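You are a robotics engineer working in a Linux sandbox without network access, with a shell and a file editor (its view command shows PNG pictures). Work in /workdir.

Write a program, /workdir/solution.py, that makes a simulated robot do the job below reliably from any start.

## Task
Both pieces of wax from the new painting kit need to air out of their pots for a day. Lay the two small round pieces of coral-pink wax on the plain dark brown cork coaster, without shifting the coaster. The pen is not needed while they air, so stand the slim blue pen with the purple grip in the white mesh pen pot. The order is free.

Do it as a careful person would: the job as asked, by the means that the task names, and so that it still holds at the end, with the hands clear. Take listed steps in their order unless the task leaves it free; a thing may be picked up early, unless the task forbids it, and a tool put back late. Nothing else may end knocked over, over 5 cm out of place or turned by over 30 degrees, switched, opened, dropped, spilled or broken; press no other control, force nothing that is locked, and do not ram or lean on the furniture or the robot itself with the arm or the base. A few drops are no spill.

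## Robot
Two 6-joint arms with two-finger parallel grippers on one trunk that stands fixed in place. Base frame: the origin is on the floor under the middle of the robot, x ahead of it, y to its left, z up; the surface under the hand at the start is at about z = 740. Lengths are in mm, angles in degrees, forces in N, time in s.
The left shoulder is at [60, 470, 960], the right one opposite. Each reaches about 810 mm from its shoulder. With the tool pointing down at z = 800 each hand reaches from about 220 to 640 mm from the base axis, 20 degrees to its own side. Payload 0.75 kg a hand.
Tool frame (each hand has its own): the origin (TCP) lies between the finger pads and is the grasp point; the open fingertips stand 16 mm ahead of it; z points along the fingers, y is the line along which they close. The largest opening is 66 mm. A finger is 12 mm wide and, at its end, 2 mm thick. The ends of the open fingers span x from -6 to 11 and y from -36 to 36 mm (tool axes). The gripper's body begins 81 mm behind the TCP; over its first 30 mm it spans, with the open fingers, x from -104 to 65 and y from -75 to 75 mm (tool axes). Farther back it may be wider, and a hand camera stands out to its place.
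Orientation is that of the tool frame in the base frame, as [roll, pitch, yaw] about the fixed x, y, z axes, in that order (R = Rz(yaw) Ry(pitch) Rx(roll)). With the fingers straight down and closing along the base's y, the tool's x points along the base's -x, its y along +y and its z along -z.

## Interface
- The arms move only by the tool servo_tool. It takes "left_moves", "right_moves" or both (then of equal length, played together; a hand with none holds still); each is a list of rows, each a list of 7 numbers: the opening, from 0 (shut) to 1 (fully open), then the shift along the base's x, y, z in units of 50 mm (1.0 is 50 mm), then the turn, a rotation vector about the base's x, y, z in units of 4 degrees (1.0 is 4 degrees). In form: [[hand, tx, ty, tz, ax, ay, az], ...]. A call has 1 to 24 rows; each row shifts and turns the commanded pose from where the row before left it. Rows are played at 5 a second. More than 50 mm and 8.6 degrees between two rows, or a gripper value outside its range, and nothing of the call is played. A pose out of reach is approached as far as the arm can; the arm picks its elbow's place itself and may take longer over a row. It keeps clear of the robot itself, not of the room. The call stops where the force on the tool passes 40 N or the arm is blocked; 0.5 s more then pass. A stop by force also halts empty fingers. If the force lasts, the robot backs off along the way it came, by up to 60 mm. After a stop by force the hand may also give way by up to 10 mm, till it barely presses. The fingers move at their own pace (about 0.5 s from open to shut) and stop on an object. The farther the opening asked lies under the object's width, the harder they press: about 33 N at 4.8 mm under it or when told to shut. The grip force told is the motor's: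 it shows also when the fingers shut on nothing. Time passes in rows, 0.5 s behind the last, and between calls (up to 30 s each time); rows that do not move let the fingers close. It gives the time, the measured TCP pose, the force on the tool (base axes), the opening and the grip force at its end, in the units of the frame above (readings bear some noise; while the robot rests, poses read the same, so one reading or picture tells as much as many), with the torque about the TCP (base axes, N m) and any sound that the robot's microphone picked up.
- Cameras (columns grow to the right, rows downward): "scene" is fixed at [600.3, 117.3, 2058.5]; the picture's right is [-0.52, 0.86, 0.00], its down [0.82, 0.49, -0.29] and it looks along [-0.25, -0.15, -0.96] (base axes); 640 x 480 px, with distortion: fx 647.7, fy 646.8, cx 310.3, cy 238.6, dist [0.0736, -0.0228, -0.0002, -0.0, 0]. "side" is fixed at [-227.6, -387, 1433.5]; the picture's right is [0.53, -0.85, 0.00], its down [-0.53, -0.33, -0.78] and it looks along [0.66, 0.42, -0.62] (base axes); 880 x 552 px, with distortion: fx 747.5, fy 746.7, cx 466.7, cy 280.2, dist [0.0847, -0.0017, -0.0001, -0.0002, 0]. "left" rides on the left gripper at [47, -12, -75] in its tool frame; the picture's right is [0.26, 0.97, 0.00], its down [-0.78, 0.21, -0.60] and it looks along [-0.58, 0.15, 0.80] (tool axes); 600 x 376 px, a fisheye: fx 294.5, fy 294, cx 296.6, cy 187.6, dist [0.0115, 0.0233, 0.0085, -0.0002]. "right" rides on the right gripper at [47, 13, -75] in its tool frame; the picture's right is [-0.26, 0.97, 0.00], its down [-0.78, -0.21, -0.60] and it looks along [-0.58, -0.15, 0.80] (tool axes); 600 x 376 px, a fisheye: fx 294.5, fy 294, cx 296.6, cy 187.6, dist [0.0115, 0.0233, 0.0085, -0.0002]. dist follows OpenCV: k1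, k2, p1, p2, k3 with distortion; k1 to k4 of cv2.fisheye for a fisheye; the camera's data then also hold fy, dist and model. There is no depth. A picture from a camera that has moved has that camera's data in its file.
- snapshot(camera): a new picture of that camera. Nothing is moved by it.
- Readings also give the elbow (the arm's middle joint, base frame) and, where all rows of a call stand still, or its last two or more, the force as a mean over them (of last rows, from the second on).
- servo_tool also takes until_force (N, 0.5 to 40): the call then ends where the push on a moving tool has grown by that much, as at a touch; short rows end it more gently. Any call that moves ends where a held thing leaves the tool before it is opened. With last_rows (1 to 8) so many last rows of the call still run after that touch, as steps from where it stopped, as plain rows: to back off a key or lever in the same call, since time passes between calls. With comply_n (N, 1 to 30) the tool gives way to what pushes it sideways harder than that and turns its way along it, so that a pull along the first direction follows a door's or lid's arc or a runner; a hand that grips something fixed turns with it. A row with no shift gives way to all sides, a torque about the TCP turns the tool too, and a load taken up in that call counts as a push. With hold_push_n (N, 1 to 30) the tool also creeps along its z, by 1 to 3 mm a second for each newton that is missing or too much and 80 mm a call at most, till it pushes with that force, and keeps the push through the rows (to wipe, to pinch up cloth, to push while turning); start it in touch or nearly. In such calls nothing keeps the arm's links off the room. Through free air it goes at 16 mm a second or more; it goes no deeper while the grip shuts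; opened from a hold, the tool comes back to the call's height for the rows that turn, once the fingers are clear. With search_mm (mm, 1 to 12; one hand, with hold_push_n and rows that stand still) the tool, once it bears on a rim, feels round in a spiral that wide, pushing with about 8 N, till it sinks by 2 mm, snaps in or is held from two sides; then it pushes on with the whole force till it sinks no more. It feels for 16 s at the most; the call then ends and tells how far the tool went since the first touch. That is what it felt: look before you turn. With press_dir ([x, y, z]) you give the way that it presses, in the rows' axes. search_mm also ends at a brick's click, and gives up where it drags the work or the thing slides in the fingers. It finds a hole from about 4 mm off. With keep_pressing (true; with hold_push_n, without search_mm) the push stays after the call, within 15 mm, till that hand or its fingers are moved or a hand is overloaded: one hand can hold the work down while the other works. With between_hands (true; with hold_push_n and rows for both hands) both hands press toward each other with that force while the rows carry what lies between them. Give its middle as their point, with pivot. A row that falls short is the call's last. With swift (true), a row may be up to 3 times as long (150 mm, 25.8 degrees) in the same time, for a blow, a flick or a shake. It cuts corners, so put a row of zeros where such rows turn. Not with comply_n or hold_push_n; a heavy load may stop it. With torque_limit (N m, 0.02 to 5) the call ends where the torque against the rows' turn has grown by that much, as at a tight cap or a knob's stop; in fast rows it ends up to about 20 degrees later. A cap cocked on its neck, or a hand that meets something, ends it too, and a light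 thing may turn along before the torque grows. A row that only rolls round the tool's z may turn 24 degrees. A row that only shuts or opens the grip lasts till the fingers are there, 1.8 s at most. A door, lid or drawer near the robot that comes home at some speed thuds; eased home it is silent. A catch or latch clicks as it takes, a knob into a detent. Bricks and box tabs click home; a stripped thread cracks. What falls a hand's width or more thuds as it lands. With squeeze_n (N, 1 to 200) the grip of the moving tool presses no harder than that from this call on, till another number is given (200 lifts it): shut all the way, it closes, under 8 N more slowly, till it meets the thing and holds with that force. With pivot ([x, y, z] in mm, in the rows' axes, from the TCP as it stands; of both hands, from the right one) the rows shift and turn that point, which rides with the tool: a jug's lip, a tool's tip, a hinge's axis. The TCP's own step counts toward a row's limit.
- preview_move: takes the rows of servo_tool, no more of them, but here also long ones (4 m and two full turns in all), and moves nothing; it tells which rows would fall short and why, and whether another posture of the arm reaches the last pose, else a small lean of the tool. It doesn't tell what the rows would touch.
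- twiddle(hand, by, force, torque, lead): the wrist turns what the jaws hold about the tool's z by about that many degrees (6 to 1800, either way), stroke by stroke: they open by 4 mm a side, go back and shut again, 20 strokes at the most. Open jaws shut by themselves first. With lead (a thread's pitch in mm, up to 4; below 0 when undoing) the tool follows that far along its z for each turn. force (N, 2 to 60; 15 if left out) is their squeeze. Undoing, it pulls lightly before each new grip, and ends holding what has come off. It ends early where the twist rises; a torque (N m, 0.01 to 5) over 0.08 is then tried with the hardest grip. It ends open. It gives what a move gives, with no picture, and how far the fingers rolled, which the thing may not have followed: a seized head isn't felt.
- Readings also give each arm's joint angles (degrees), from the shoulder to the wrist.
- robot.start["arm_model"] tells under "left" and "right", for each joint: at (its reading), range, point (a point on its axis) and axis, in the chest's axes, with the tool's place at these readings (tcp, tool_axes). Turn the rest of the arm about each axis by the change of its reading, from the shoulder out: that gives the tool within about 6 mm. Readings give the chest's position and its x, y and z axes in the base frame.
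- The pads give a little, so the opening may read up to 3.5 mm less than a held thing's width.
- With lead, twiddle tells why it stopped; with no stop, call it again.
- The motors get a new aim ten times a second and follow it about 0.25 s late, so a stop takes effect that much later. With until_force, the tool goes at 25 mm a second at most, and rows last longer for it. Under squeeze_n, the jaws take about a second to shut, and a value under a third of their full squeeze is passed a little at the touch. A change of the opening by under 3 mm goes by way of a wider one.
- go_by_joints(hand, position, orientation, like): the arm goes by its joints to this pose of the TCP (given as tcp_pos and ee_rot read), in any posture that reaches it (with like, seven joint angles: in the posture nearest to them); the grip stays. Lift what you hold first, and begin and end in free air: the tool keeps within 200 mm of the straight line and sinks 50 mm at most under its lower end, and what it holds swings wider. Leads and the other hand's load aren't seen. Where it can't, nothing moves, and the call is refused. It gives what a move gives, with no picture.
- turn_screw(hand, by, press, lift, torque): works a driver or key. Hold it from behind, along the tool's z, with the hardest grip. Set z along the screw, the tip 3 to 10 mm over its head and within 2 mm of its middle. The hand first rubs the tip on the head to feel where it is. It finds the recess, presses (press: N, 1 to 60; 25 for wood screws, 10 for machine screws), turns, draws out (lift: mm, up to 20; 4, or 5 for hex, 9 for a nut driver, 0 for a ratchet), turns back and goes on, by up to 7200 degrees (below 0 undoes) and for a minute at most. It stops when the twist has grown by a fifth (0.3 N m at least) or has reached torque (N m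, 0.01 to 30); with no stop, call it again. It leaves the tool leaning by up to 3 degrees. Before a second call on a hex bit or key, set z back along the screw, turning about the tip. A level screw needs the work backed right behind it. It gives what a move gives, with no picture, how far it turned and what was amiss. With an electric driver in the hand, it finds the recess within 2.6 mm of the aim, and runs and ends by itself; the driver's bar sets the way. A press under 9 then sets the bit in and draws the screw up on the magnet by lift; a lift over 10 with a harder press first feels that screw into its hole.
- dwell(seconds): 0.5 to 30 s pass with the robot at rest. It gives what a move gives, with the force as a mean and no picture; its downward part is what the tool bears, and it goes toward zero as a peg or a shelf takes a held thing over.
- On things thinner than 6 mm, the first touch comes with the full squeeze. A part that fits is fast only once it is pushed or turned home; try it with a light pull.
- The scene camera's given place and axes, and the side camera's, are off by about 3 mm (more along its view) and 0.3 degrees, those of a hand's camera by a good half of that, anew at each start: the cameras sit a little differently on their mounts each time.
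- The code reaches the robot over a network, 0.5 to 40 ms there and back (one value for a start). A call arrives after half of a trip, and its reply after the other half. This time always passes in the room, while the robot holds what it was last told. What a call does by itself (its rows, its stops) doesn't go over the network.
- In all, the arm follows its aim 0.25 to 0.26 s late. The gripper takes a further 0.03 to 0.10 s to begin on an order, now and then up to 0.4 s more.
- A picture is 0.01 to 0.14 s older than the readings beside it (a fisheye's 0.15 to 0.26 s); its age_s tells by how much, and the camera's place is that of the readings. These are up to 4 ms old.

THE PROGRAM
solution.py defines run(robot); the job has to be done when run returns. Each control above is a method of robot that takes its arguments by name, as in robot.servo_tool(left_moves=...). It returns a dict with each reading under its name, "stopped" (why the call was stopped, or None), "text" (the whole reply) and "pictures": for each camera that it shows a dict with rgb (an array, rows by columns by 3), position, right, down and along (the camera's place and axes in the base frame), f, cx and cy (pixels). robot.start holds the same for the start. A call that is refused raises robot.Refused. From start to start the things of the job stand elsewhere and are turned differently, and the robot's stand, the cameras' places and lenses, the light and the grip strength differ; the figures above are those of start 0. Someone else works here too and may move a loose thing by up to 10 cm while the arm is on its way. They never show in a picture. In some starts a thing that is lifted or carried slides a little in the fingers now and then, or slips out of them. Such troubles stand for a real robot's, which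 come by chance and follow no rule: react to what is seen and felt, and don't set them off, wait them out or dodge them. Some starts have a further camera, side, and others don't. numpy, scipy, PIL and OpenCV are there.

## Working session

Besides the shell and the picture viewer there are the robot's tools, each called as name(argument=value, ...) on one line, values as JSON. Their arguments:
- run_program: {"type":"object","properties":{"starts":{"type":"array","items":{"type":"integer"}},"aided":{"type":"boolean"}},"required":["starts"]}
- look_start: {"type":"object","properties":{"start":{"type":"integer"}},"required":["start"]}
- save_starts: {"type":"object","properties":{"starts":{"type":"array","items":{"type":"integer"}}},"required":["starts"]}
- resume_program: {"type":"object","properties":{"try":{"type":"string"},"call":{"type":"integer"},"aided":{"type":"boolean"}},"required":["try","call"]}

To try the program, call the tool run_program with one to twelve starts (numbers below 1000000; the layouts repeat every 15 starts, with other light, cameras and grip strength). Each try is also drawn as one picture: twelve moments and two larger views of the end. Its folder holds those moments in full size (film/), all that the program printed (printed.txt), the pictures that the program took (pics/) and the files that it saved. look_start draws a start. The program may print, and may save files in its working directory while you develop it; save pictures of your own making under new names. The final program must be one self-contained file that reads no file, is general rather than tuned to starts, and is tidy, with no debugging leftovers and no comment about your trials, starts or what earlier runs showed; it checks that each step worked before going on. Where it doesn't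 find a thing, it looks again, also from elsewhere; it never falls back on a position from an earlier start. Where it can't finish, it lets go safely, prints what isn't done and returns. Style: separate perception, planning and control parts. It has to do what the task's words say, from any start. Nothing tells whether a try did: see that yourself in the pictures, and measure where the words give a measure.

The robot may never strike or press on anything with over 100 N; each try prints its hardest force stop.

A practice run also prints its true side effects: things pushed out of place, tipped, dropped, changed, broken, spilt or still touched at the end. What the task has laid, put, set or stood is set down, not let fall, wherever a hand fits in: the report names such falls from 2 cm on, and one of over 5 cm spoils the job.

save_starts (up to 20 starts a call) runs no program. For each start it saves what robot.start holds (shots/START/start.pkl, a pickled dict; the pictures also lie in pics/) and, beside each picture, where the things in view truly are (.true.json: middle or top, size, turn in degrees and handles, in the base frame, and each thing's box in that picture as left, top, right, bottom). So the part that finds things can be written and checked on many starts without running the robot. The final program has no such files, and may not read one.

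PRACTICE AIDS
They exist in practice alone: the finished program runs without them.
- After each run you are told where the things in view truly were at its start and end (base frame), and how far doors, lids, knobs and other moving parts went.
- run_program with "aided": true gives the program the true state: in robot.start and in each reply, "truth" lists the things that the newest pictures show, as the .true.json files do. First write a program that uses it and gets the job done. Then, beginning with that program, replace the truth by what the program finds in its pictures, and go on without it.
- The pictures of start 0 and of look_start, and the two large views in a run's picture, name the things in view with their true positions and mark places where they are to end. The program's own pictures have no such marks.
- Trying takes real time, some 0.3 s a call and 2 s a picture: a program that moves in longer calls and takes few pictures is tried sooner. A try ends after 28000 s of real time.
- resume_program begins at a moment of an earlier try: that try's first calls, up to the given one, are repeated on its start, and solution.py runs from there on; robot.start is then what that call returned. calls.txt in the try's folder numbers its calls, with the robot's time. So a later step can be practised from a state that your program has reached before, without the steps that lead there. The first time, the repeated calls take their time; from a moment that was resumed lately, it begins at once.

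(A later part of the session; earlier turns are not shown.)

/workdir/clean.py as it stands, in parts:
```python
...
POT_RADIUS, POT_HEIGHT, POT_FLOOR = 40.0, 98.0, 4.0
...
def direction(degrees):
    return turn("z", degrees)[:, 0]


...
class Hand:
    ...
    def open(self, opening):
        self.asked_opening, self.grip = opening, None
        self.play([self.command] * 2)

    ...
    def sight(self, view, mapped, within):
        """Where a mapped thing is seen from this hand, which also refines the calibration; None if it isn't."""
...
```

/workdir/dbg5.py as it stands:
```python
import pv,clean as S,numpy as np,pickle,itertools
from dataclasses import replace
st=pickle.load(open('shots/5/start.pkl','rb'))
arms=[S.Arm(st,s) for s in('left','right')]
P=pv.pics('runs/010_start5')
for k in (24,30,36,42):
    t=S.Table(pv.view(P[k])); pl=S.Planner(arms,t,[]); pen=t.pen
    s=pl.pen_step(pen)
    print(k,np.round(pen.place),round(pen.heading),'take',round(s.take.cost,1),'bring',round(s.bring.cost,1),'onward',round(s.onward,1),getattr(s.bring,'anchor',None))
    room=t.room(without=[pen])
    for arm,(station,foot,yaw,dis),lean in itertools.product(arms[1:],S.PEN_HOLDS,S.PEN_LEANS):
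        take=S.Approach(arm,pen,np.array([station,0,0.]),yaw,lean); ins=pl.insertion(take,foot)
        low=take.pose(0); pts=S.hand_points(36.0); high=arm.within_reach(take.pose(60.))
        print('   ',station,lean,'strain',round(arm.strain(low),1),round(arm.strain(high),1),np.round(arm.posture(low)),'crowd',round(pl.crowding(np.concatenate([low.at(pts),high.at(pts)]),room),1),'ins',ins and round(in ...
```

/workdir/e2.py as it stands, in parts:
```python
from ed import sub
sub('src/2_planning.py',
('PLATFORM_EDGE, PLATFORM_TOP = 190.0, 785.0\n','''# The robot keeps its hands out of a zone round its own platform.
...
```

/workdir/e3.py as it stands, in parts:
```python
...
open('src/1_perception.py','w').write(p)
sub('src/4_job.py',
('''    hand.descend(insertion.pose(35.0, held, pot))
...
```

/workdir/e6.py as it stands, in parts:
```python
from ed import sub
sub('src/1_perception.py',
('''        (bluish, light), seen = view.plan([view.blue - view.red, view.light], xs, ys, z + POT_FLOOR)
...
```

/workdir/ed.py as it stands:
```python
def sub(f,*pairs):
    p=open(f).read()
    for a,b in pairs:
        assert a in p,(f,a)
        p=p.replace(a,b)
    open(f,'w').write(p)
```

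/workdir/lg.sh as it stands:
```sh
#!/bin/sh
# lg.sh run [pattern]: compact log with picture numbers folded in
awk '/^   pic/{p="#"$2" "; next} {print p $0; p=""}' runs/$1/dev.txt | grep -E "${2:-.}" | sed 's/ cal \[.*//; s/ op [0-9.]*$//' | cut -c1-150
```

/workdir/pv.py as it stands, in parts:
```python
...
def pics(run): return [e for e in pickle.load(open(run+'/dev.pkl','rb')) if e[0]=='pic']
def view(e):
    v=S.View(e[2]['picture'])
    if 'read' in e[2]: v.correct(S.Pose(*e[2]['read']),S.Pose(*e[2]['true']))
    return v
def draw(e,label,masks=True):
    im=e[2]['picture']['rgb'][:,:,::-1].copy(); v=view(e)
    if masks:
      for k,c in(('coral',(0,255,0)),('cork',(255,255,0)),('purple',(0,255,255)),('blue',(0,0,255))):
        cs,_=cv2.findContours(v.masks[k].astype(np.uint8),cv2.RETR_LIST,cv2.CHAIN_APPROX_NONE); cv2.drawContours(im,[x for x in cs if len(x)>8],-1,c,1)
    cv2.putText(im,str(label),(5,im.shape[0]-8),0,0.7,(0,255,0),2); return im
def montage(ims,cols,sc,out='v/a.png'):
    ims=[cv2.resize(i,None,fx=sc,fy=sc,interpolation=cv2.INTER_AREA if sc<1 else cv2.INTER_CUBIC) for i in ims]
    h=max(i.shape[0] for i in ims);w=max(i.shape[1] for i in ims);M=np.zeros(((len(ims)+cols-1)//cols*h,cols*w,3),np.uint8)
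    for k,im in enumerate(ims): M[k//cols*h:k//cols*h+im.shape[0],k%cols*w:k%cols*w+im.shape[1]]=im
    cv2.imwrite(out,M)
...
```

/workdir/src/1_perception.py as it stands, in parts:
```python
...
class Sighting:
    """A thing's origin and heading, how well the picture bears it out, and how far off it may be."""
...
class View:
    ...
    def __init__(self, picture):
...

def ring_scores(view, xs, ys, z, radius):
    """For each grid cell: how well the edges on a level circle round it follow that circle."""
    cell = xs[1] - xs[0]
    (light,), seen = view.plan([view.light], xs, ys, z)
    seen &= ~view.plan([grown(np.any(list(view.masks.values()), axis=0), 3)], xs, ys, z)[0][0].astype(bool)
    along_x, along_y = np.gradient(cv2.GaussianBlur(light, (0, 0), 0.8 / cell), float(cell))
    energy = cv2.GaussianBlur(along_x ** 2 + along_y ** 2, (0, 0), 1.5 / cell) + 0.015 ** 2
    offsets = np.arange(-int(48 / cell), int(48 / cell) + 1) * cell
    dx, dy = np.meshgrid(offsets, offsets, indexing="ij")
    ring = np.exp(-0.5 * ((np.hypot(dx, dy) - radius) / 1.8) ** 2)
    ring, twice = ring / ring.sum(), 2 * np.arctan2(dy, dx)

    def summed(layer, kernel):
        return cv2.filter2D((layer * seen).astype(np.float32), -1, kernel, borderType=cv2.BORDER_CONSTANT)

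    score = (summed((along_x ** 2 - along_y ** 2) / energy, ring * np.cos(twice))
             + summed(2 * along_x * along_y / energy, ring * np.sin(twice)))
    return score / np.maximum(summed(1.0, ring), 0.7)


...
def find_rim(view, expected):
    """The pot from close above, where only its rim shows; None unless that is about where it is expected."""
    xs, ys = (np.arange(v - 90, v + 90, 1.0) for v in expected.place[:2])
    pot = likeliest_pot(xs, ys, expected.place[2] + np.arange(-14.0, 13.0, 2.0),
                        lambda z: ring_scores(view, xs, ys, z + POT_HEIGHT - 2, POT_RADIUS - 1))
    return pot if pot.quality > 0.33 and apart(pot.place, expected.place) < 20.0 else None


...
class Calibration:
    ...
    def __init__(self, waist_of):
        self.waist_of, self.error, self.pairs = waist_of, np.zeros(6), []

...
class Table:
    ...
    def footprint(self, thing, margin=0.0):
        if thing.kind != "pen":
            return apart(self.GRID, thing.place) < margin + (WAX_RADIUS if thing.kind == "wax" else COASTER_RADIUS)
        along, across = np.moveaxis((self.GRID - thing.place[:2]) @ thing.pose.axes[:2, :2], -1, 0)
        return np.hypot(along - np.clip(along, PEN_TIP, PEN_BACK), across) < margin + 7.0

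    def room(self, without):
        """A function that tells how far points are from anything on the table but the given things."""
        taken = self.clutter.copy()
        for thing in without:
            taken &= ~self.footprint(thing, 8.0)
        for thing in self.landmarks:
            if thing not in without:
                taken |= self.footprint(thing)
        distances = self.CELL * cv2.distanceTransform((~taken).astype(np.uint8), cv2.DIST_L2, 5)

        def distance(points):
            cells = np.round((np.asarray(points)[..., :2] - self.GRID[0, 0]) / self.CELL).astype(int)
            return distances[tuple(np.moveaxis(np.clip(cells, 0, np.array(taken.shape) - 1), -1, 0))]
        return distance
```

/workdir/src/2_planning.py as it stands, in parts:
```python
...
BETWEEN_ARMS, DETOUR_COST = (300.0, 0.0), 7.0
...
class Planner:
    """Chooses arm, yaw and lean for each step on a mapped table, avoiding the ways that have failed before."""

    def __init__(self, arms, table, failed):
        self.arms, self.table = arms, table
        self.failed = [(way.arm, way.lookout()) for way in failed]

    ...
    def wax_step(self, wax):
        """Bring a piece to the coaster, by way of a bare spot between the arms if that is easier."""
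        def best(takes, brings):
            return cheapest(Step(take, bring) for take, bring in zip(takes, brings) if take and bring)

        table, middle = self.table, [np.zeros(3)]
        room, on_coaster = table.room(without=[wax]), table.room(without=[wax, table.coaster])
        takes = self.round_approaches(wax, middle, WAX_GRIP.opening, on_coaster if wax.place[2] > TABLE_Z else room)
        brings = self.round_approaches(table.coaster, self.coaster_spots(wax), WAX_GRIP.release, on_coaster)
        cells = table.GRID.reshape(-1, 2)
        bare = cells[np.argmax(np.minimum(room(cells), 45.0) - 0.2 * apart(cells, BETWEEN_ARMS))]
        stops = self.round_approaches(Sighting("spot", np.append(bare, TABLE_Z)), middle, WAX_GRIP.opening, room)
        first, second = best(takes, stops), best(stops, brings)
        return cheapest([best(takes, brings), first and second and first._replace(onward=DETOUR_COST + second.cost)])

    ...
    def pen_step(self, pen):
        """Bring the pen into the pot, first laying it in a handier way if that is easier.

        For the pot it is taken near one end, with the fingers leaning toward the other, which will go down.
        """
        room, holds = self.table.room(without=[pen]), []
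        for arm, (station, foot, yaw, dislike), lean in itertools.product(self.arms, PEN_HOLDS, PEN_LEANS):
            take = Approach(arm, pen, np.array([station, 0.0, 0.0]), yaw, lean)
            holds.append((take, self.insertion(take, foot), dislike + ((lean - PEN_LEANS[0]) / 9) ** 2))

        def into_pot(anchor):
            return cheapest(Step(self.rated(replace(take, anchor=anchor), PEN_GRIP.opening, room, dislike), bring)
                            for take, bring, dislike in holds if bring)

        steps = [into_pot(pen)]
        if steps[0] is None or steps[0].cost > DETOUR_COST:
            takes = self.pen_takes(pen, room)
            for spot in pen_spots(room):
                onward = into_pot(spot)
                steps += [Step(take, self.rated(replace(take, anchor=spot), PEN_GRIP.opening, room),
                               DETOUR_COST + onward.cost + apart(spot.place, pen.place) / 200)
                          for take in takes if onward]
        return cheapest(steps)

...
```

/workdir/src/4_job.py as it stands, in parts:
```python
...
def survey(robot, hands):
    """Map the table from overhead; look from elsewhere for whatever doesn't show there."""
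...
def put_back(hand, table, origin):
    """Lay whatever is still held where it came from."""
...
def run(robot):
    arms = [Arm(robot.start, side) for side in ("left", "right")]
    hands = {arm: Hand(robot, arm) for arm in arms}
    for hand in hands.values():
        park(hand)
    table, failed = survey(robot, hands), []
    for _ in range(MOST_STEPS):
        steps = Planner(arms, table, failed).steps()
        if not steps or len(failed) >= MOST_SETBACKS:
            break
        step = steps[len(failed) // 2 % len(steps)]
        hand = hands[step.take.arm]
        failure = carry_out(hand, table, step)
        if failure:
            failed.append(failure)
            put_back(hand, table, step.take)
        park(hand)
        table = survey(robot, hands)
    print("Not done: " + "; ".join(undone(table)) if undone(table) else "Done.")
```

```bash
cd /workdir && python3 - <<'E'
from ed import sub
sub('src/1_perception.py',
('''def ring_scores(view, xs, ys, z, radius):
    """For each grid cell: how well the edges on a level circle round it follow that circle."""''',
'''def ring_scores(view, xs, ys, z, radius, share=0.7):
    """For each grid cell: how well edges follow a level circle round it, of which this share has to be in sight."""'''),
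('np.maximum(summed(1.0, ring), 0.7)','np.maximum(summed(1.0, ring), share)'),
('lambda z: ring_scores(view, xs, ys, z + POT_HEIGHT - 2, POT_RADIUS - 1))\n    return pot if pot.quality > 0.33 and',
 'lambda z: ring_scores(view, xs, ys, z + POT_HEIGHT - 2, POT_RADIUS - 1, share=0.45))\n    return pot if pot.quality > 0.45 and'),
('''        for thing in without:
            taken &= ~self.footprint(thing, 8.0)
''','''        for thing in without:
            taken &= ~self.footprint(thing, 8.0)
            patches = cv2.connectedComponents(taken.astype(np.uint8))[1]
            more_than_shadow = patches[taken & ~self.footprint(thing, 18.0)]
            taken &= np.isin(patches, more_than_shadow)
'''))
sub('src/2_planning.py',
('''    def __init__(self, arms, table, failed):
        self.arms, self.table = arms, table
''','''    def __init__(self, arms, table, failed, detours):
        self.arms, self.table = arms, table
        self.detour_cost = DETOUR_COST * max(1, detours - 1)
'''),
('first._replace(onward=DETOUR_COST + second.cost)','first._replace(onward=self.detour_cost + second.cost)'),
('steps[0].cost > DETOUR_COST','steps[0].cost > self.detour_cost'),
('DETOUR_COST + onward.cost','self.detour_cost + onward.cost'))
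sub('src/4_job.py',
('table, failed = survey(robot, hands), []','table, failed, detours = survey(robot, hands), [], 0'),
('Planner(arms, table, failed)','Planner(arms, table, failed, detours)'),
('''            put_back(hand, table, step.take)
''','''            put_back(hand, table, step.take)
        elif step.onward:
            detours += 1
'''))
E
./build.sh dev; sed -i 's/S.Planner(arms,t,\[\])/S.Planner(arms,t,[],0)/' dbg5.py tplan.py trand.py; python3 dbg5.py | grep -v '^  '
cat > rimt3.py <<'E'
import pv,clean as S,numpy as np,glob,sys
from dataclasses import replace
for r in sorted(glob.glob(sys.argv[1])):
    P=pv.pics(r)
    for k,e in enumerate(P):
        if 'pot' in e[2]:
            v=pv.view(e); p=e[2]['pot']; o=[]
            q=S.find_rim(v,S.Sighting('pot',p)); 
            neg=[S.find_rim(v,S.Sighting('pot',p+d*S.direction(a))) for d in (35,60,90) for a in range(0,360,90)]
            print(r,k,q and (np.round(q.place-p),round(q.quality,2)),[round(n.quality,2) for n in neg if n])
E
python3 rimt3.py 'runs/010*'
```

```text
24 [ 289. -160.  740.] -148 take 0.0 bring 1.7 onward 0.0 None
30 [ 349. -181.  740.] -134 take 0.3 bring 1.7 onward 0.0 None
36 [ 352. -242.  740.] -132 take 0.9 bring 1.7 onward 0.0 None
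42 [ 401. -184.  740.] -89 take 0.4 bring 1.7 onward 0.0 None
runs/010_start5 49 (array([-5.,  0.,  0.]), 0.7) []
runs/010_start6 25 (array([ 8.,  1., -8.]), 0.8) []
runs/010_start7 43 (array([1., 2., 2.]), 0.68) []
runs/010_start7 51 (array([0., 3., 2.]), 0.78) []
runs/010_start8 25 (array([ 4., -1., -2.]), 0.66) []
```

run_program(starts=[9,10,11,12,13,14], aided=true)

```text
start 9: the program ran to its end; ended at 155 s after 158 calls; force stops 0; side effects: none; picture: runs/011_start9/film.png
truly, at the start (base frame, mm): piece of pink wax middle [414.0, 154.0, 743.0], turned 128.0 degrees; round cork coaster middle [368.0, 39.0, 742.0], turned -150.0 degrees; piece of pink wax middle [372.0, -130.0, 743.0], turned 70.0 degrees; blue drill pen middle [358.0, -239.0, 746.0], turned 74.0 degrees; pen pot top [558.0, -252.0, 744.0], turned 151.0 degrees; multi-placer of the blue drill pen middle [374.0, -181.0, 744.0], turned 74.0 degrees; pink drill pen middle [350.0, -400.0, 746.0], turned -90.0 degrees; pen pot middle [558.0, -252.0, 789.0], turned 151.0 degrees; multi-placer of the pink drill pen middle [350.0, -460.0, 744.0], turned -90.0 degrees; small glazed dish middle [502.0, -28.0, 748.0], turned -90.0 degrees; red flat-backed gem middle [487.0, -443.0, 744.0], turned -90.0 degrees; green flat-backed gem middle [506.0, -446.0, 744.0], turned -90.0 degrees; white drill tray middle [520.0, 85.0, 745.0], turned -96.0 degrees; clear wax pot middle [498.0, 190.0, 747.0], turned -90.0 degrees; blue flat-backed gem middle [491.0, -470.0, 744.0], turned -90.0 degrees; green drill tray middle [500.0, -470.0, 745.0], turned -82.0 degrees
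truly, at the end (base frame, mm): piece of pink wax middle [380.0, 55.0, 748.0], turned 54.0 degrees; round cork coaster middle [368.0, 39.0, 742.0], turned -150.0 degrees; piece of pink wax middle [357.0, 24.0, 748.0], turned 67.0 degrees; blue drill pen middle [556.0, -252.0, 791.0], turned -41.0 degrees; pen pot top [558.0, -252.0, 744.0], turned 151.0 degrees; multi-placer of the pink drill pen middle [350.0, -460.0, 744.0], turned -90.0 degrees; pink drill pen middle [350.0, -400.0, 746.0], turned -90.0 degrees; lid of the clear wax pot middle [400.0, 350.0, 744.0], turned -90.0 degrees; lid of the clear wax pot middle [370.0, 300.0, 744.0], turned -90.0 degrees; red flat-backed gem middle [487.0, -443.0, 744.0], turned -90.0 degrees; blue flat-backed gem middle [491.0, -470.0, 744.0], turned -90.0 degrees; yellow flat-backed gem middle [494.0, -497.0, 744.0], turned -90.0 degrees; green drill tray middle [500.0, -470.0, 745.0], turned -82.0 degrees; green flat-backed gem middle [506.0, -446.0, 744.0], turned -90.0 degrees; purple flat-backed gem middle [510.0, -473.0, 744.0], turned -90.0 degrees; orange flat-backed gem middle [513.0, -500.0, 744.0], turned -90.0 degrees
truly, parts that move: upper arm of the tweezers turns from 0 (shut) to 3 (open) degrees: -0 at the start, -0 to -0 on the way, -0 at the end
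Done.

start 10: the program ran to its end; ended at 211 s after 214 calls; force stops 0; side effects: none; picture: runs/011_start10/film.png
truly, at the start (base frame, mm): piece of pink wax middle [431.0, 140.0, 743.0], turned 88.0 degrees; round cork coaster middle [467.0, 38.0, 742.0], turned -101.0 degrees; piece of pink wax middle [351.0, -42.0, 743.0], turned -47.0 degrees; blue drill pen middle [310.0, -176.0, 746.0], turned -12.0 degrees; pen pot top [644.0, -288.0, 744.0], turned -76.0 degrees; lid of the clear wax pot middle [420.0, 250.0, 744.0], turned -90.0 degrees; clear wax pot middle [548.0, 140.0, 747.0], turned -90.0 degrees; clear wax pot middle [565.0, 185.0, 747.0], turned -90.0 degrees; lid of the clear wax pot middle [450.0, 300.0, 744.0], turned -90.0 degrees; white drill tray middle [570.0, 35.0, 745.0], turned -96.0 degrees; multi-placer of the blue drill pen middle [369.0, -189.0, 744.0], turned -12.0 degrees; cream drawstring pouch middle [598.0, 278.0, 753.0]; long drawstring middle [638.0, 209.0, 747.0]; small glazed dish middle [552.0, -78.0, 748.0], turned -90.0 degrees; short drawstring middle [669.0, 239.0, 757.0]; pink drill pen middle [400.0, -450.0, 746.0], turned -90.0 degrees
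truly, at the end (base frame, mm): piece of pink wax middle [477.0, 25.0, 748.0], turned 112.0 degrees; round cork coaster middle [467.0, 38.0, 742.0], turned -101.0 degrees; piece of pink wax middle [453.0, 52.0, 748.0], turned -51.0 degrees; blue drill pen middle [642.0, -290.0, 790.0], turned -12.0 degrees; pen pot top [644.0, -288.0, 744.0], turned -76.0 degrees; pink drill pen middle [400.0, -450.0, 746.0], turned -90.0 degrees; multi-placer of the pink drill pen middle [400.0, -510.0, 744.0], turned -90.0 degrees; lid of the clear wax pot middle [450.0, 300.0, 744.0], turned -90.0 degrees; red flat-backed gem middle [537.0, -493.0, 744.0], turned -90.0 degrees; blue flat-backed gem middle [540.0, -520.0, 744.0], turned -90.0 degrees; lid of the clear wax pot middle [420.0, 250.0, 744.0], turned -90.0 degrees; green drill tray middle [550.0, -520.0, 745.0], turned -82.0 degrees; yellow flat-backed gem middle [544.0, -547.0, 744.0], turned -90.0 degrees; green flat-backed gem middle [556.0, -496.0, 744.0], turned -90.0 degrees; purple flat-backed gem middle [559.0, -523.0, 744.0], turned -90.0 degrees; orange flat-backed gem middle [563.0, -550.0, 744.0], turned -90.0 degrees
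truly, parts that move: upper arm of the tweezers turns from 0 (shut) to 3 (open) degrees: -0 at the start, -0 to -0 on the way, -0 at the end
Setback with the wax: the wax is not where it was
Done.

start 11: the program ran to its end; ended at 139 s after 142 calls; force stops 0; side effects: none; picture: runs/011_start11/film.png
truly, at the start (base frame, mm): piece of pink wax middle [483.0, 245.0, 743.0], turned -41.0 degrees; round cork coaster middle [383.0, 101.0, 742.0], turned 39.0 degrees; piece of pink wax middle [357.0, -45.0, 743.0], turned 11.0 degrees; blue drill pen middle [307.0, -174.0, 746.0], turned 86.0 degrees; pen pot top [682.0, -186.0, 744.0], turned -118.0 degrees; multi-placer of the blue drill pen middle [311.0, -114.0, 744.0], turned 86.0 degrees; small glazed dish middle [552.0, 22.0, 748.0], turned -90.0 degrees; white drill tray middle [570.0, 135.0, 745.0], turned -96.0 degrees; clear wax pot middle [548.0, 240.0, 747.0], turned -90.0 degrees; lid of the clear wax pot middle [420.0, 350.0, 744.0], turned -90.0 degrees; pink drill pen middle [400.0, -350.0, 746.0], turned -90.0 degrees; clear wax pot middle [565.0, 285.0, 747.0], turned -90.0 degrees; multi-placer of the pink drill pen middle [400.0, -410.0, 744.0], turned -90.0 degrees; lid of the clear wax pot middle [450.0, 400.0, 744.0], turned -90.0 degrees; red flat-backed gem middle [537.0, -393.0, 744.0], turned -90.0 degrees; long drawstring middle [638.0, 309.0, 747.0]
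truly, at the end (base frame, mm): piece of pink wax middle [370.0, 114.0, 748.0], turned -32.0 degrees; round cork coaster middle [383.0, 101.0, 742.0], turned 39.0 degrees; piece of pink wax middle [396.0, 84.0, 748.0], turned 51.0 degrees; blue drill pen middle [685.0, -180.0, 793.0], turned 16.0 degrees; pen pot top [682.0, -186.0, 744.0], turned -118.0 degrees; multi-placer of the pink drill pen middle [400.0, -410.0, 744.0], turned -90.0 degrees; pink drill pen middle [400.0, -350.0, 746.0], turned -90.0 degrees; lid of the clear wax pot middle [450.0, 400.0, 744.0], turned -90.0 degrees; lid of the clear wax pot middle [420.0, 350.0, 744.0], turned -90.0 degrees; yellow flat-backed gem middle [544.0, -447.0, 744.0], turned -90.0 degrees; blue flat-backed gem middle [541.0, -420.0, 744.0], turned -90.0 degrees; red flat-backed gem middle [537.0, -393.0, 744.0], turned -90.0 degrees; green drill tray middle [550.0, -420.0, 745.0], turned -82.0 degrees; purple flat-backed gem middle [560.0, -423.0, 744.0], turned -90.0 degrees; orange flat-backed gem middle [563.0, -450.0, 744.0], turned -90.0 degrees; green flat-backed gem middle [556.0, -396.0, 744.0], turned -90.0 degrees
truly, parts that move: upper arm of the tweezers turns from 0 (shut) to 3 (open) degrees: -0 at the start, -0 to -0 on the way, -0 at the end
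Done.

start 12: the program ran to its end; ended at 265 s after 273 calls; force stops 0; side effects: none; picture: runs/011_start12/film.png
truly, at the start (base frame, mm): piece of pink wax middle [395.0, 142.0, 743.0], turned -27.0 degrees; round cork coaster middle [306.0, 160.0, 742.0], turned 7.0 degrees; piece of pink wax middle [429.0, -39.0, 743.0], turned -160.0 degrees; blue drill pen middle [324.0, -121.0, 746.0], turned -155.0 degrees; pen pot top [528.0, -165.0, 744.0], turned -159.0 degrees; white drill tray middle [520.0, 185.0, 745.0], turned -96.0 degrees; small glazed dish middle [502.0, 72.0, 748.0], turned -90.0 degrees; clear wax pot middle [498.0, 290.0, 747.0], turned -90.0 degrees; multi-placer of the blue drill pen middle [270.0, -147.0, 744.0], turned -155.0 degrees; clear wax pot middle [515.0, 335.0, 747.0], turned -90.0 degrees; pen pot middle [528.0, -165.0, 789.0], turned -159.0 degrees; lid of the clear wax pot middle [370.0, 400.0, 744.0], turned -90.0 degrees; pink drill pen middle [350.0, -300.0, 746.0], turned -90.0 degrees; long drawstring middle [588.0, 359.0, 747.0]; black pointed tweezers middle [657.0, 120.0, 740.0], turned -90.0 degrees; upper arm of the tweezers middle [670.0, 120.0, 743.0], turned to -0.0 degrees (shut 0.0, open 3.0)
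truly, at the end (base frame, mm): piece of pink wax middle [317.0, 148.0, 748.0], turned -34.0 degrees; round cork coaster middle [306.0, 160.0, 742.0], turned 7.0 degrees; piece of pink wax middle [295.0, 171.0, 748.0], turned 12.0 degrees; blue drill pen middle [535.0, -164.0, 799.0], turned 154.0 degrees; pen pot top [528.0, -165.0, 744.0], turned -159.0 degrees; lid of the clear wax pot middle [370.0, 400.0, 744.0], turned -90.0 degrees; lid of the clear wax pot middle [400.0, 450.0, 744.0], turned -90.0 degrees; multi-placer of the pink drill pen middle [350.0, -360.0, 744.0], turned -90.0 degrees; pink drill pen middle [350.0, -300.0, 746.0], turned -90.0 degrees; yellow flat-backed gem middle [494.0, -397.0, 744.0], turned -90.0 degrees; blue flat-backed gem middle [491.0, -370.0, 744.0], turned -90.0 degrees; gummed plywood gem blank middle [510.0, -495.0, 742.0], turned -90.0 degrees; green drill tray middle [500.0, -370.0, 745.0], turned -82.0 degrees; orange flat-backed gem middle [513.0, -400.0, 744.0], turned -90.0 degrees; red flat-backed gem middle [487.0, -343.0, 744.0], turned -90.0 degrees; purple flat-backed gem middle [510.0, -373.0, 744.0], turned -90.0 degrees
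truly, parts that move: upper arm of the tweezers turns from 0 (shut) to 3 (open) degrees: -0 at the start, -0 to -0 on the way, -0 at the end
Setback with the wax: the wax is not where it was
Setback with the wax: the hand doesn't come down
Done.

start 13: the program ran to its end; ended at 156 s after 153 calls; force stops 0; side effects: none; picture: runs/011_start13/film.png
truly, at the start (base frame, mm): piece of pink wax middle [406.0, 253.0, 743.0], turned -31.0 degrees; round cork coaster middle [335.0, 137.0, 742.0], turned -145.0 degrees; piece of pink wax middle [394.0, 39.0, 743.0], turned -159.0 degrees; blue drill pen middle [400.0, -92.0, 746.0], turned 66.0 degrees; pen pot top [547.0, -165.0, 744.0], turned -120.0 degrees; multi-placer of the blue drill pen middle [424.0, -37.0, 744.0], turned 66.0 degrees; pen pot middle [547.0, -165.0, 789.0], turned -120.0 degrees; white drill tray middle [520.0, 185.0, 745.0], turned -96.0 degrees; small glazed dish middle [502.0, 72.0, 748.0], turned -90.0 degrees; clear wax pot middle [498.0, 290.0, 747.0], turned -90.0 degrees; pink drill pen middle [350.0, -300.0, 746.0], turned -90.0 degrees; clear wax pot middle [515.0, 335.0, 747.0], turned -90.0 degrees; lid of the clear wax pot middle [370.0, 400.0, 744.0], turned -90.0 degrees; red flat-backed gem middle [487.0, -343.0, 744.0], turned -90.0 degrees; multi-placer of the pink drill pen middle [350.0, -360.0, 744.0], turned -90.0 degrees; green flat-backed gem middle [506.0, -346.0, 744.0], turned -90.0 degrees
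truly, at the end (base frame, mm): piece of pink wax middle [345.0, 125.0, 748.0], turned -49.0 degrees; round cork coaster middle [335.0, 137.0, 742.0], turned -145.0 degrees; piece of pink wax middle [315.0, 148.0, 748.0], turned -138.0 degrees; blue drill pen middle [553.0, -168.0, 799.0], turned 157.0 degrees; pen pot top [547.0, -165.0, 744.0], turned -120.0 degrees; lid of the clear wax pot middle [400.0, 450.0, 744.0], turned -90.0 degrees; lid of the clear wax pot middle [370.0, 400.0, 744.0], turned -90.0 degrees; multi-placer of the pink drill pen middle [350.0, -360.0, 744.0], turned -90.0 degrees; pink drill pen middle [350.0, -300.0, 746.0], turned -90.0 degrees; yellow flat-backed gem middle [494.0, -397.0, 744.0], turned -90.0 degrees; gummed plywood gem blank middle [510.0, -495.0, 742.0], turned -90.0 degrees; blue flat-backed gem middle [491.0, -370.0, 744.0], turned -90.0 degrees; orange flat-backed gem middle [513.0, -400.0, 744.0], turned -90.0 degrees; green drill tray middle [500.0, -370.0, 745.0], turned -82.0 degrees; red flat-backed gem middle [487.0, -343.0, 744.0], turned -90.0 degrees; purple flat-backed gem middle [510.0, -373.0, 744.0], turned -90.0 degrees
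truly, parts that move: upper arm of the tweezers turns from 0 (shut) to 3 (open) degrees: -0 at the start, -0 to -0 on the way, -0 at the end
Setback with the wax: the wax is not where it was
Done.

start 14: the program ran to its end; ended at 132 s after 131 calls; force stops 0; side effects: none; picture: runs/011_start14/film.png
truly, at the start (base frame, mm): piece of pink wax middle [305.0, 185.0, 743.0], turned -117.0 degrees; round cork coaster middle [385.0, 172.0, 742.0], turned 91.0 degrees; piece of pink wax middle [286.0, 30.0, 743.0], turned 10.0 degrees; blue drill pen middle [286.0, -229.0, 746.0], turned 96.0 degrees; pen pot top [517.0, -208.0, 744.0], turned -69.0 degrees; clear wax pot middle [498.0, 240.0, 747.0], turned -90.0 degrees; white drill tray middle [520.0, 135.0, 745.0], turned -96.0 degrees; lid of the clear wax pot middle [370.0, 350.0, 744.0], turned -90.0 degrees; clear wax pot middle [515.0, 285.0, 747.0], turned -90.0 degrees; multi-placer of the blue drill pen middle [280.0, -169.0, 744.0], turned 96.0 degrees; small glazed dish middle [502.0, 22.0, 748.0], turned -90.0 degrees; lid of the clear wax pot middle [400.0, 400.0, 744.0], turned -90.0 degrees; pen pot middle [517.0, -208.0, 789.0], turned -69.0 degrees; long drawstring middle [588.0, 309.0, 747.0]; cream drawstring pouch middle [548.0, 378.0, 753.0]; short drawstring middle [619.0, 339.0, 757.0]
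truly, at the end (base frame, mm): piece of pink wax middle [396.0, 162.0, 748.0], turned -73.0 degrees; round cork coaster middle [385.0, 172.0, 742.0], turned 91.0 degrees; piece of pink wax middle [368.0, 185.0, 748.0], turned 32.0 degrees; blue drill pen middle [675.0, -277.0, 746.0], turned 130.0 degrees; pen pot top [517.0, -208.0, 744.0], turned -69.0 degrees; multi-placer of the pink drill pen middle [350.0, -410.0, 744.0], turned -90.0 degrees; pink drill pen middle [350.0, -350.0, 746.0], turned -90.0 degrees; lid of the clear wax pot middle [400.0, 400.0, 744.0], turned -90.0 degrees; lid of the clear wax pot middle [370.0, 350.0, 744.0], turned -90.0 degrees; yellow flat-backed gem middle [494.0, -447.0, 744.0], turned -90.0 degrees; blue flat-backed gem middle [491.0, -420.0, 744.0], turned -90.0 degrees; red flat-backed gem middle [487.0, -393.0, 744.0], turned -90.0 degrees; green drill tray middle [500.0, -420.0, 745.0], turned -82.0 degrees; orange flat-backed gem middle [513.0, -450.0, 744.0], turned -90.0 degrees; purple flat-backed gem middle [510.0, -423.0, 744.0], turned -90.0 degrees; green flat-backed gem middle [506.0, -396.0, 744.0], turned -90.0 degrees
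truly, parts that move: upper arm of the tweezers turns from 0 (shut) to 3 (open) degrees: -0 at the start, -0 to -0 on the way, -0 at the end
Setback with the wax: the wax is not where it was
Setback with the pen: what was held has left the fingers
Not done: the pen not seen in the pot
```

```bash
cd /workdir && ./lg.sh 011_start14 . | sed -n '/TAKE pen/,$p' | cut -c1-200; grep survey runs/011_start14/dev.txt | tail -2; tail -25 runs/011_start14/calls.txt | cut -c1-200; ls runs/011_start14/film
```

```text
TAKE pen right lean -30.0 yaw 275 [-25.,0.,0.] cost 2.6
102 r opened 36.1 [300.1,-468.8,1002.2]
106 r swing [287.3,-269.,975.4] err [-0.,-1.1,8.1] [-0.8,-0.7,-0.1] F [-0.6,-3.2,5.4]
#25 106 r calib [-4.7,-7.4,1.1,-2.8,1.8,0.1] ['pen']
108 r move [287.3,-269.,855.4] err [-1.,2.,9.] [-0.7,-0.7,-0.2] F [1.1,-0.2,7.2]
#26 108 r sight pen [1.1,-0.7,-2.4] -2.0 0.95 tool [-39.3,2.3,125.]
109 r move [287.3,-269.8,802.9] err [2.,1.1,1.1] [-0.,-0.1,0.3] F [2.1,1.2,6.7]
#27 109 r sight pen [-0.2,-0.4,-2.2] -2.6 0.89 tool [-7.6,-3.5,73.8]
110 r move [285.7,-269.4,778.2] err [0.6,-1.1,-1.] [0.1,0.2,-0.4] F [2.6,2.2,6.3]
#28 110 r sight pen [-0.2,-0.1,1.1] -2.8 0.77 tool [10.7,-0.8,47.1]
111 r move [290.6,-267.,767.5] err [-1.9,-2.5,-0.1] [-0.1,0.5,-0.4] F [-1.9,-2.1,7.3]
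117 r creep True [282.4,-271.6,757.4] fric [6.7,6.3,7.3] dz -2.1 tipz 742.0 F [-0.3,1.1,12.2]
#29 118 r sight pen [-0.4,-0.,2.] -2.7 0.68 tool [22.1,2.5,29.6]
119 r closed 11.9 33.2 [282.3,-271.3,756.7]
120 r lifted [300.,-264.6,785.5] th 0.9
122 r move [300.,-264.6,975.] err [-2.8,-1.8,-13.] [-0.7,1.7,-0.1] F [2.3,0.2,-11.]
126 r swing [427.2,-250.3,963.] err [-4.1,-1.9,-6.2] [0.9,0.6,0.3] F [-11.2,-8.8,-1.4]
#30 held pen None
126 r sight pot [-4.1,0.8,4.4] 0.0 0.6 tool [19.5,56.1,225.1]
swing SETBACK what was held has left the fingers
129 r move [437.9,-213.1,975.] err [-2.8,-3.4,-14.6] [0.2,0.5,0.8] F [-0.7,1.,-8.7]
132 r swing [299.8,-470.2,1000.] err [3.2,-1.7,4.8] [2.8,0.2,-0.2] F [14.,0.9,1.1]
#33 survey wax[394.,151.8,745.]q0.90 wax[366.,174.8,745.]q0.83 coaster[383.1,160.7,740.]q0.75 pen[673.6,-281.,740.]q0.69 pot[515.5,-218.5,740.]q0.58 1
survey wax[394.3,151.6,745.]q0.87 wax[366.,174.9,745.]q0.81 coaster[383.,160.6,740.]q0.75 pen[284.5,-237.5,740.]q0.69 pot[515.5,-218.5,740.]q0.58 95 inpot False
survey wax[394.,151.8,745.]q0.90 wax[366.,174.8,745.]q0.83 coaster[383.1,160.7,740.]q0.75 pen[673.6,-281.,740.]q0.69 pot[515.5,-218.5,740.]q0.58 131 inpot False
107 109.1 s snapshot
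108 110.2 s servo_tool
109 110.2 s snapshot
110 111.2 s servo_tool
111 111.9 s servo_tool
112 112.6 s servo_tool
113 113.3 s servo_tool
114 114.0 s servo_tool
115 114.8 s servo_tool
116 115.5 s servo_tool
117 116.2 s servo_tool
118 116.9 s servo_tool
119 117.7 s servo_tool
120 117.7 s snapshot
121 119.1 s servo_tool
122 120.4 s servo_tool
123 122.3 s servo_tool
124 126.1 s servo_tool
125 126.1 s snapshot
126 127.8 s servo_tool
127 128.8 s servo_tool
128 131.7 s servo_tool
129 131.7 s snapshot
130 132.1 s snapshot
131 132.5 s snapshot
00_0s.png
01_12s.png
02_22s.png
03_38s.png
04_49s.png
05_61s.png
06_73s.png
07_89s.png
08_100s.png
09_112s.png
10_126s.png
11_132s.png
```

View /workdir/runs/011_start14/film.png

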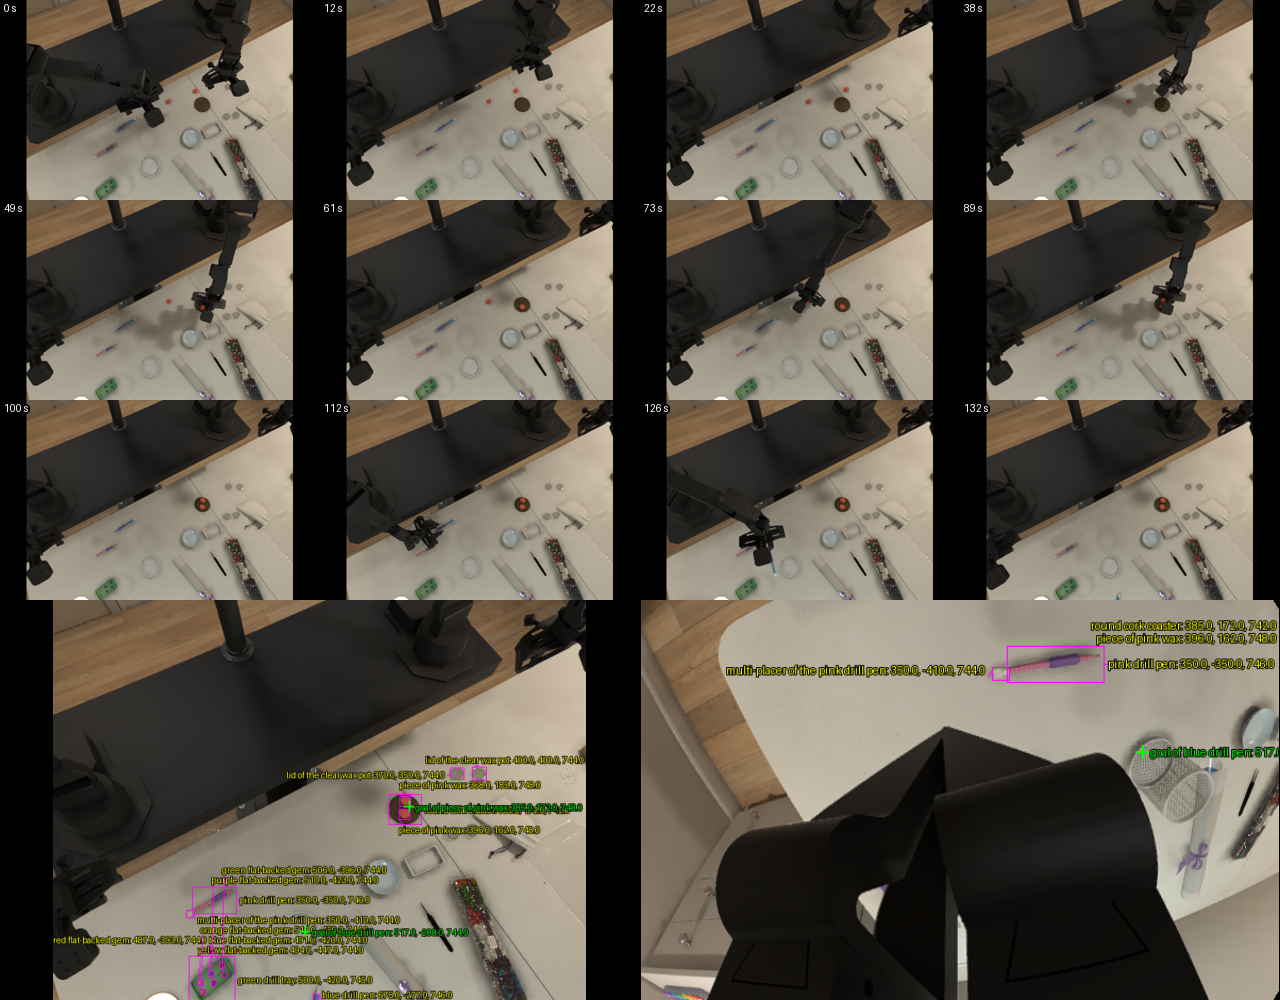

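```bash
cd /workdir && python3 - <<'E'
import pv,cv2,pickle
P=pv.pics('runs/011_start14'); 
ims=[pv.draw(P[k],k) for k in (29,30)]+[cv2.imread('runs/011_start14/film/10_126s.png'),pv.draw(P[33],33,False)]
pv.montage(ims,2,1.0)
L=pickle.load(open('runs/011_start14/dev.pkl','rb'))
for e in L:
    if e[0]=='play' and e[2]>117: print(e[1:])
E
ls runs/011_start14; cat runs/011_start14/printed.txt
```

```text
('right', 117.7, array([ 290.63627984, -265.15559387,  750.74582204]), array([ 287.1, -267.1,  753.8]), [1.9, -2.8, -2.3], 35.9, None)
('right', 119.1, array([ 290.63627984, -265.15559387,  750.74582204]), array([ 286.5, -266.9,  753.8]), [1.3, 1.0, 0.8], 11.9, None)
('right', 120.4, array([ 310.56859461, -257.49929348,  783.96185365]), array([ 304.2, -260.2,  782.6]), [5.8, 1.7, -11.0], 11.9, None)
('right', 122.3, array([ 303.98642278, -259.02613663,  963.27866324]), array([ 301.4, -262. ,  959.1]), [2.3, 0.2, -11.0], 4.8, None)
('right', 126.1, array([ 429.77699239, -243.71811068,  951.27866324]), array([ 425.9, -246.7,  953.9]), [-11.2, -8.8, -1.4], 4.8, None)
('right', 127.8, array([ 440.9, -207.5,  945.1]), array([ 440.9, -207.5,  945.1]), [11.0, 11.3, -1.2], 0.0, 'stopped in row 4 (right hand): the held thing left the tool; the commanded pose is now the measured one')
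('right', 128.8, array([ 440.67970026, -206.38249236,  963.20360479]), array([ 438.1, -210.9,  957.5]), [-0.7, 1.0, -8.7], 0.0, None)
('right', 131.7, array([ 305.67865976, -466.93937035,  988.20360479]), array([ 309.1, -470.2, 1001.9]), [14.0, 0.9, 1.1], 0.0, None)
calls.txt
dev.pkl
dev.txt
film
film.png
pics
printed.txt
solution.py
Setback with the wax: the wax is not where it was
Setback with the pen: what was held has left the fingers
Not done: the pen not seen in the pot
```

View /workdir/v/a.png

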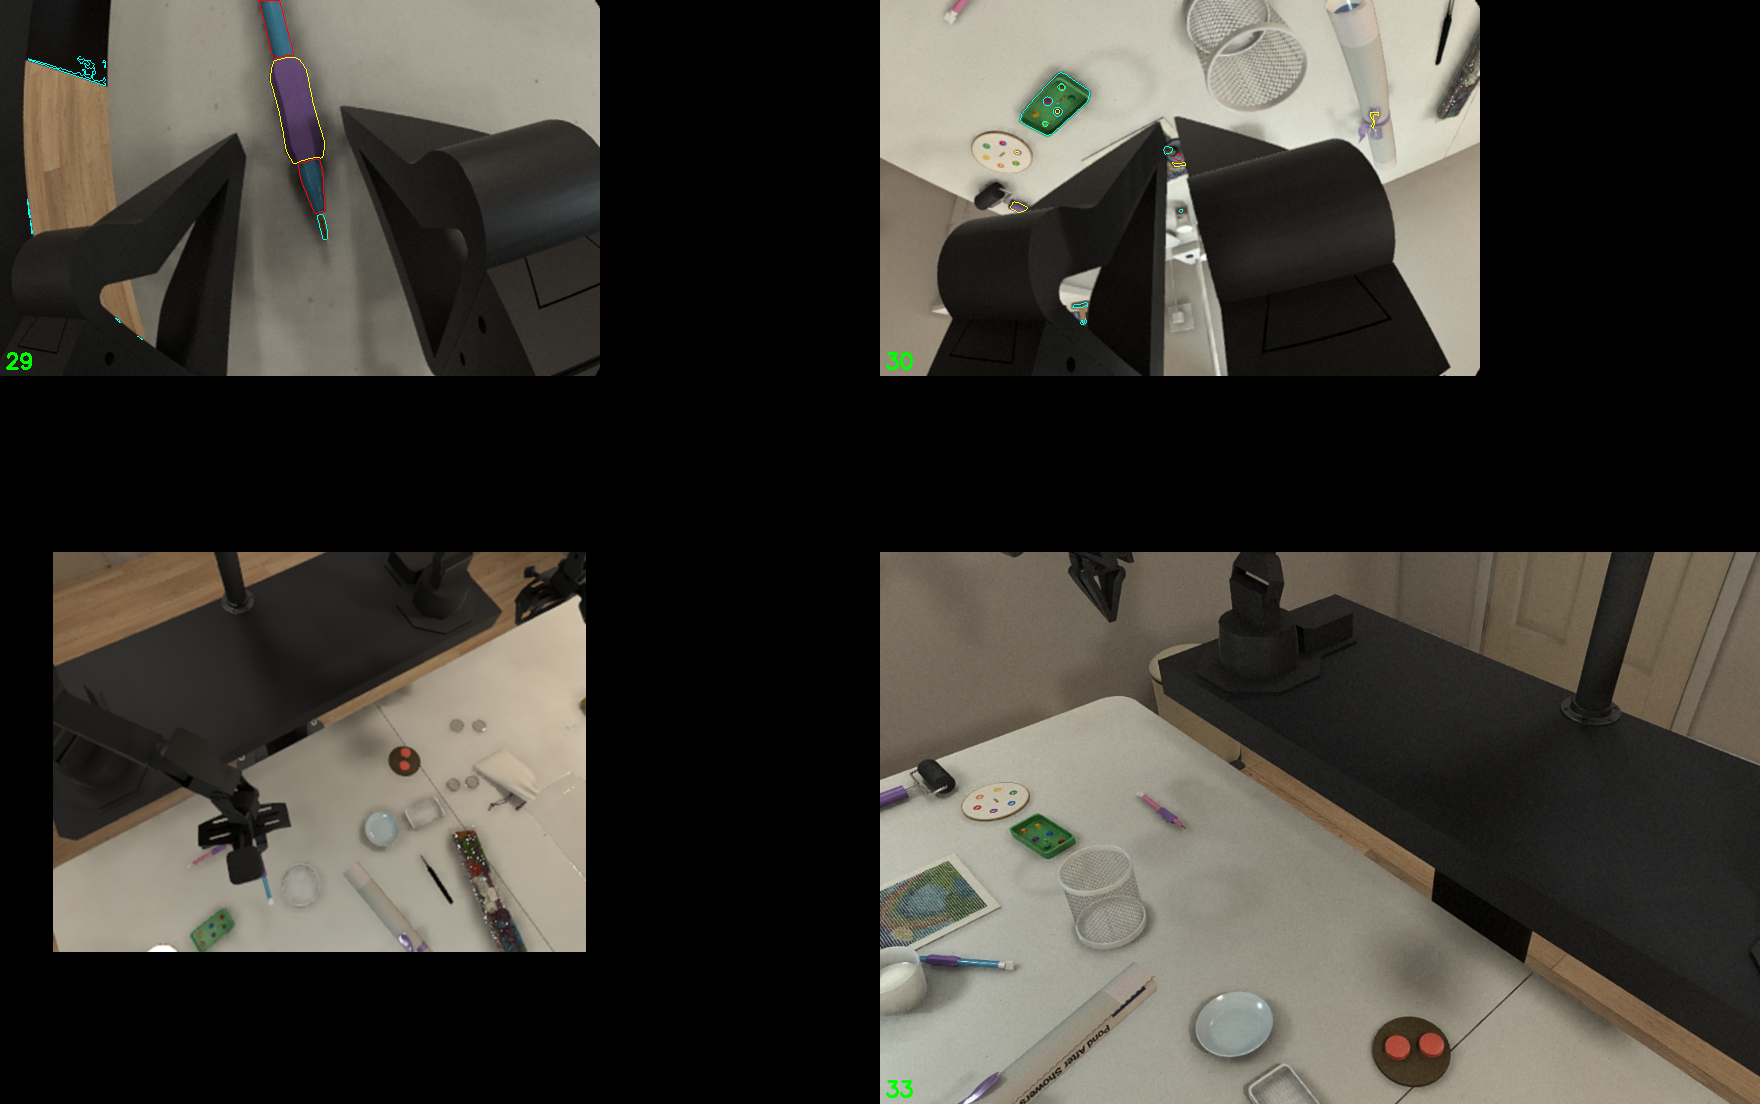

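```bash
cd /workdir && cat > solution.py <<'E'
import pickle
def run(robot):
    out={}
    print({k:robot.start[k] for k in ('clock','right_opening','right_tcp_pos','right_ee_rot')})
    for c in ('right','scene','side'):
        r=robot.snapshot(camera=c); out[c]=r['pictures'][c]
        for t in r.get('truth',[]):
            if 'blue' in str(t.get('name')): print(c,t)
    pickle.dump(out,open('o.pkl','wb'))
E
```

```text
(no output)
```

resume_program(try="011_start14", call=123, aided=true)

```text
start 14: the program ran to its end; ended at 122 s after 3 calls; force stops 0; side effects: drill pen is still touched; picture: runs/012_start14/film.png
truly, at the start (base frame, mm): piece of pink wax middle [305.0, 185.0, 743.0], turned -117.0 degrees; round cork coaster middle [385.0, 172.0, 742.0], turned 91.0 degrees; piece of pink wax middle [286.0, 30.0, 743.0], turned 10.0 degrees; blue drill pen middle [286.0, -229.0, 746.0], turned 96.0 degrees; pen pot top [517.0, -208.0, 744.0], turned -69.0 degrees; clear wax pot middle [498.0, 240.0, 747.0], turned -90.0 degrees; white drill tray middle [520.0, 135.0, 745.0], turned -96.0 degrees; lid of the clear wax pot middle [370.0, 350.0, 744.0], turned -90.0 degrees; clear wax pot middle [515.0, 285.0, 747.0], turned -90.0 degrees; multi-placer of the blue drill pen middle [280.0, -169.0, 744.0], turned 96.0 degrees; small glazed dish middle [502.0, 22.0, 748.0], turned -90.0 degrees; lid of the clear wax pot middle [400.0, 400.0, 744.0], turned -90.0 degrees; pen pot middle [517.0, -208.0, 789.0], turned -69.0 degrees; long drawstring middle [588.0, 309.0, 747.0]; cream drawstring pouch middle [548.0, 378.0, 753.0]; short drawstring middle [619.0, 339.0, 757.0]
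truly, at the end (base frame, mm): piece of pink wax middle [396.0, 162.0, 748.0], turned -73.0 degrees; round cork coaster middle [385.0, 172.0, 742.0], turned 91.0 degrees; piece of pink wax middle [368.0, 185.0, 748.0], turned 32.0 degrees; blue drill pen middle [301.0, -255.0, 902.0], turned 47.0 degrees; pen pot top [517.0, -208.0, 744.0], turned -69.0 degrees; multi-placer of the blue drill pen middle [302.0, -253.0, 842.0], turned 47.0 degrees; pink drill pen middle [350.0, -350.0, 746.0], turned -90.0 degrees; multi-placer of the pink drill pen middle [350.0, -410.0, 744.0], turned -90.0 degrees; pen pot middle [517.0, -208.0, 789.0], turned -69.0 degrees; lid of the clear wax pot middle [400.0, 400.0, 744.0], turned -90.0 degrees; lid of the clear wax pot middle [370.0, 350.0, 744.0], turned -90.0 degrees; red flat-backed gem middle [487.0, -393.0, 744.0], turned -90.0 degrees; green flat-backed gem middle [506.0, -396.0, 744.0], turned -90.0 degrees; blue flat-backed gem middle [491.0, -420.0, 744.0], turned -90.0 degrees; green drill tray middle [500.0, -420.0, 745.0], turned -82.0 degrees; purple flat-backed gem middle [510.0, -423.0, 744.0], turned -90.0 degrees
truly, parts that move: upper arm of the tweezers turns from 0 (shut) to 3 (open) degrees: -0 at the start, -0 to -0 on the way, -0 at the end
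{'clock': 122.3, 'right_opening': 4.8, 'right_tcp_pos': [301.4, -261.9, 959.4], 'right_ee_rot': [175.7, -34.9, 94.5]}
right {'name': 'blue drill pen', 'centre': [301.0, -255.0, 902.0], 'size': [114.0, 14.0, 12.0], 'yaw': 47.0, 'tilt': 88, 'foot_top_z': [844.0, 959.0]}
right {'name': 'multi-placer of the blue drill pen', 'centre': [302.0, -253.0, 842.0], 'size': [16.0, 10.0, 8.0], 'yaw': 47.0, 'tilt': 88, 'foot_top_z': [834.0, 850.0]}
right {'name': 'blue flat-backed gem', 'centre': [491.0, -420.0, 744.0], 'size': [10.0, 10.0, 3.0], 'yaw': -90.0, 'tilt': 0, 'foot_top_z': [743.0, 746.0]}
scene {'name': 'blue drill pen', 'centre': [301.0, -255.0, 902.0], 'size': [114.0, 14.0, 12.0], 'yaw': 47.0, 'tilt': 88, 'foot_top_z': [844.0, 959.0]}
scene {'name': 'multi-placer of the blue drill pen', 'centre': [302.0, -253.0, 842.0], 'size': [16.0, 10.0, 8.0], 'yaw': 47.0, 'tilt': 88, 'foot_top_z': [834.0, 850.0]}
scene {'name': 'blue flat-backed gem', 'centre': [491.0, -420.0, 744.0], 'size': [10.0, 10.0, 3.0], 'yaw': -90.0, 'tilt': 0, 'foot_top_z': [743.0, 746.0]}
side {'name': 'blue drill pen', 'centre': [301.0, -255.0, 902.0], 'size': [114.0, 14.0, 12.0], 'yaw': 47.0, 'tilt': 88, 'foot_top_z': [844.0, 959.0]}
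side {'name': 'multi-placer of the blue drill pen', 'centre': [302.0, -253.0, 842.0], 'size': [16.0, 10.0, 8.0], 'yaw': 47.0, 'tilt': 88, 'foot_top_z': [834.0, 850.0]}
side {'name': 'blue flat-backed gem', 'centre': [491.0, -420.0, 744.0], 'size': [10.0, 10.0, 3.0], 'yaw': -90.0, 'tilt': 0, 'foot_top_z': [743.0, 746.0]}
```

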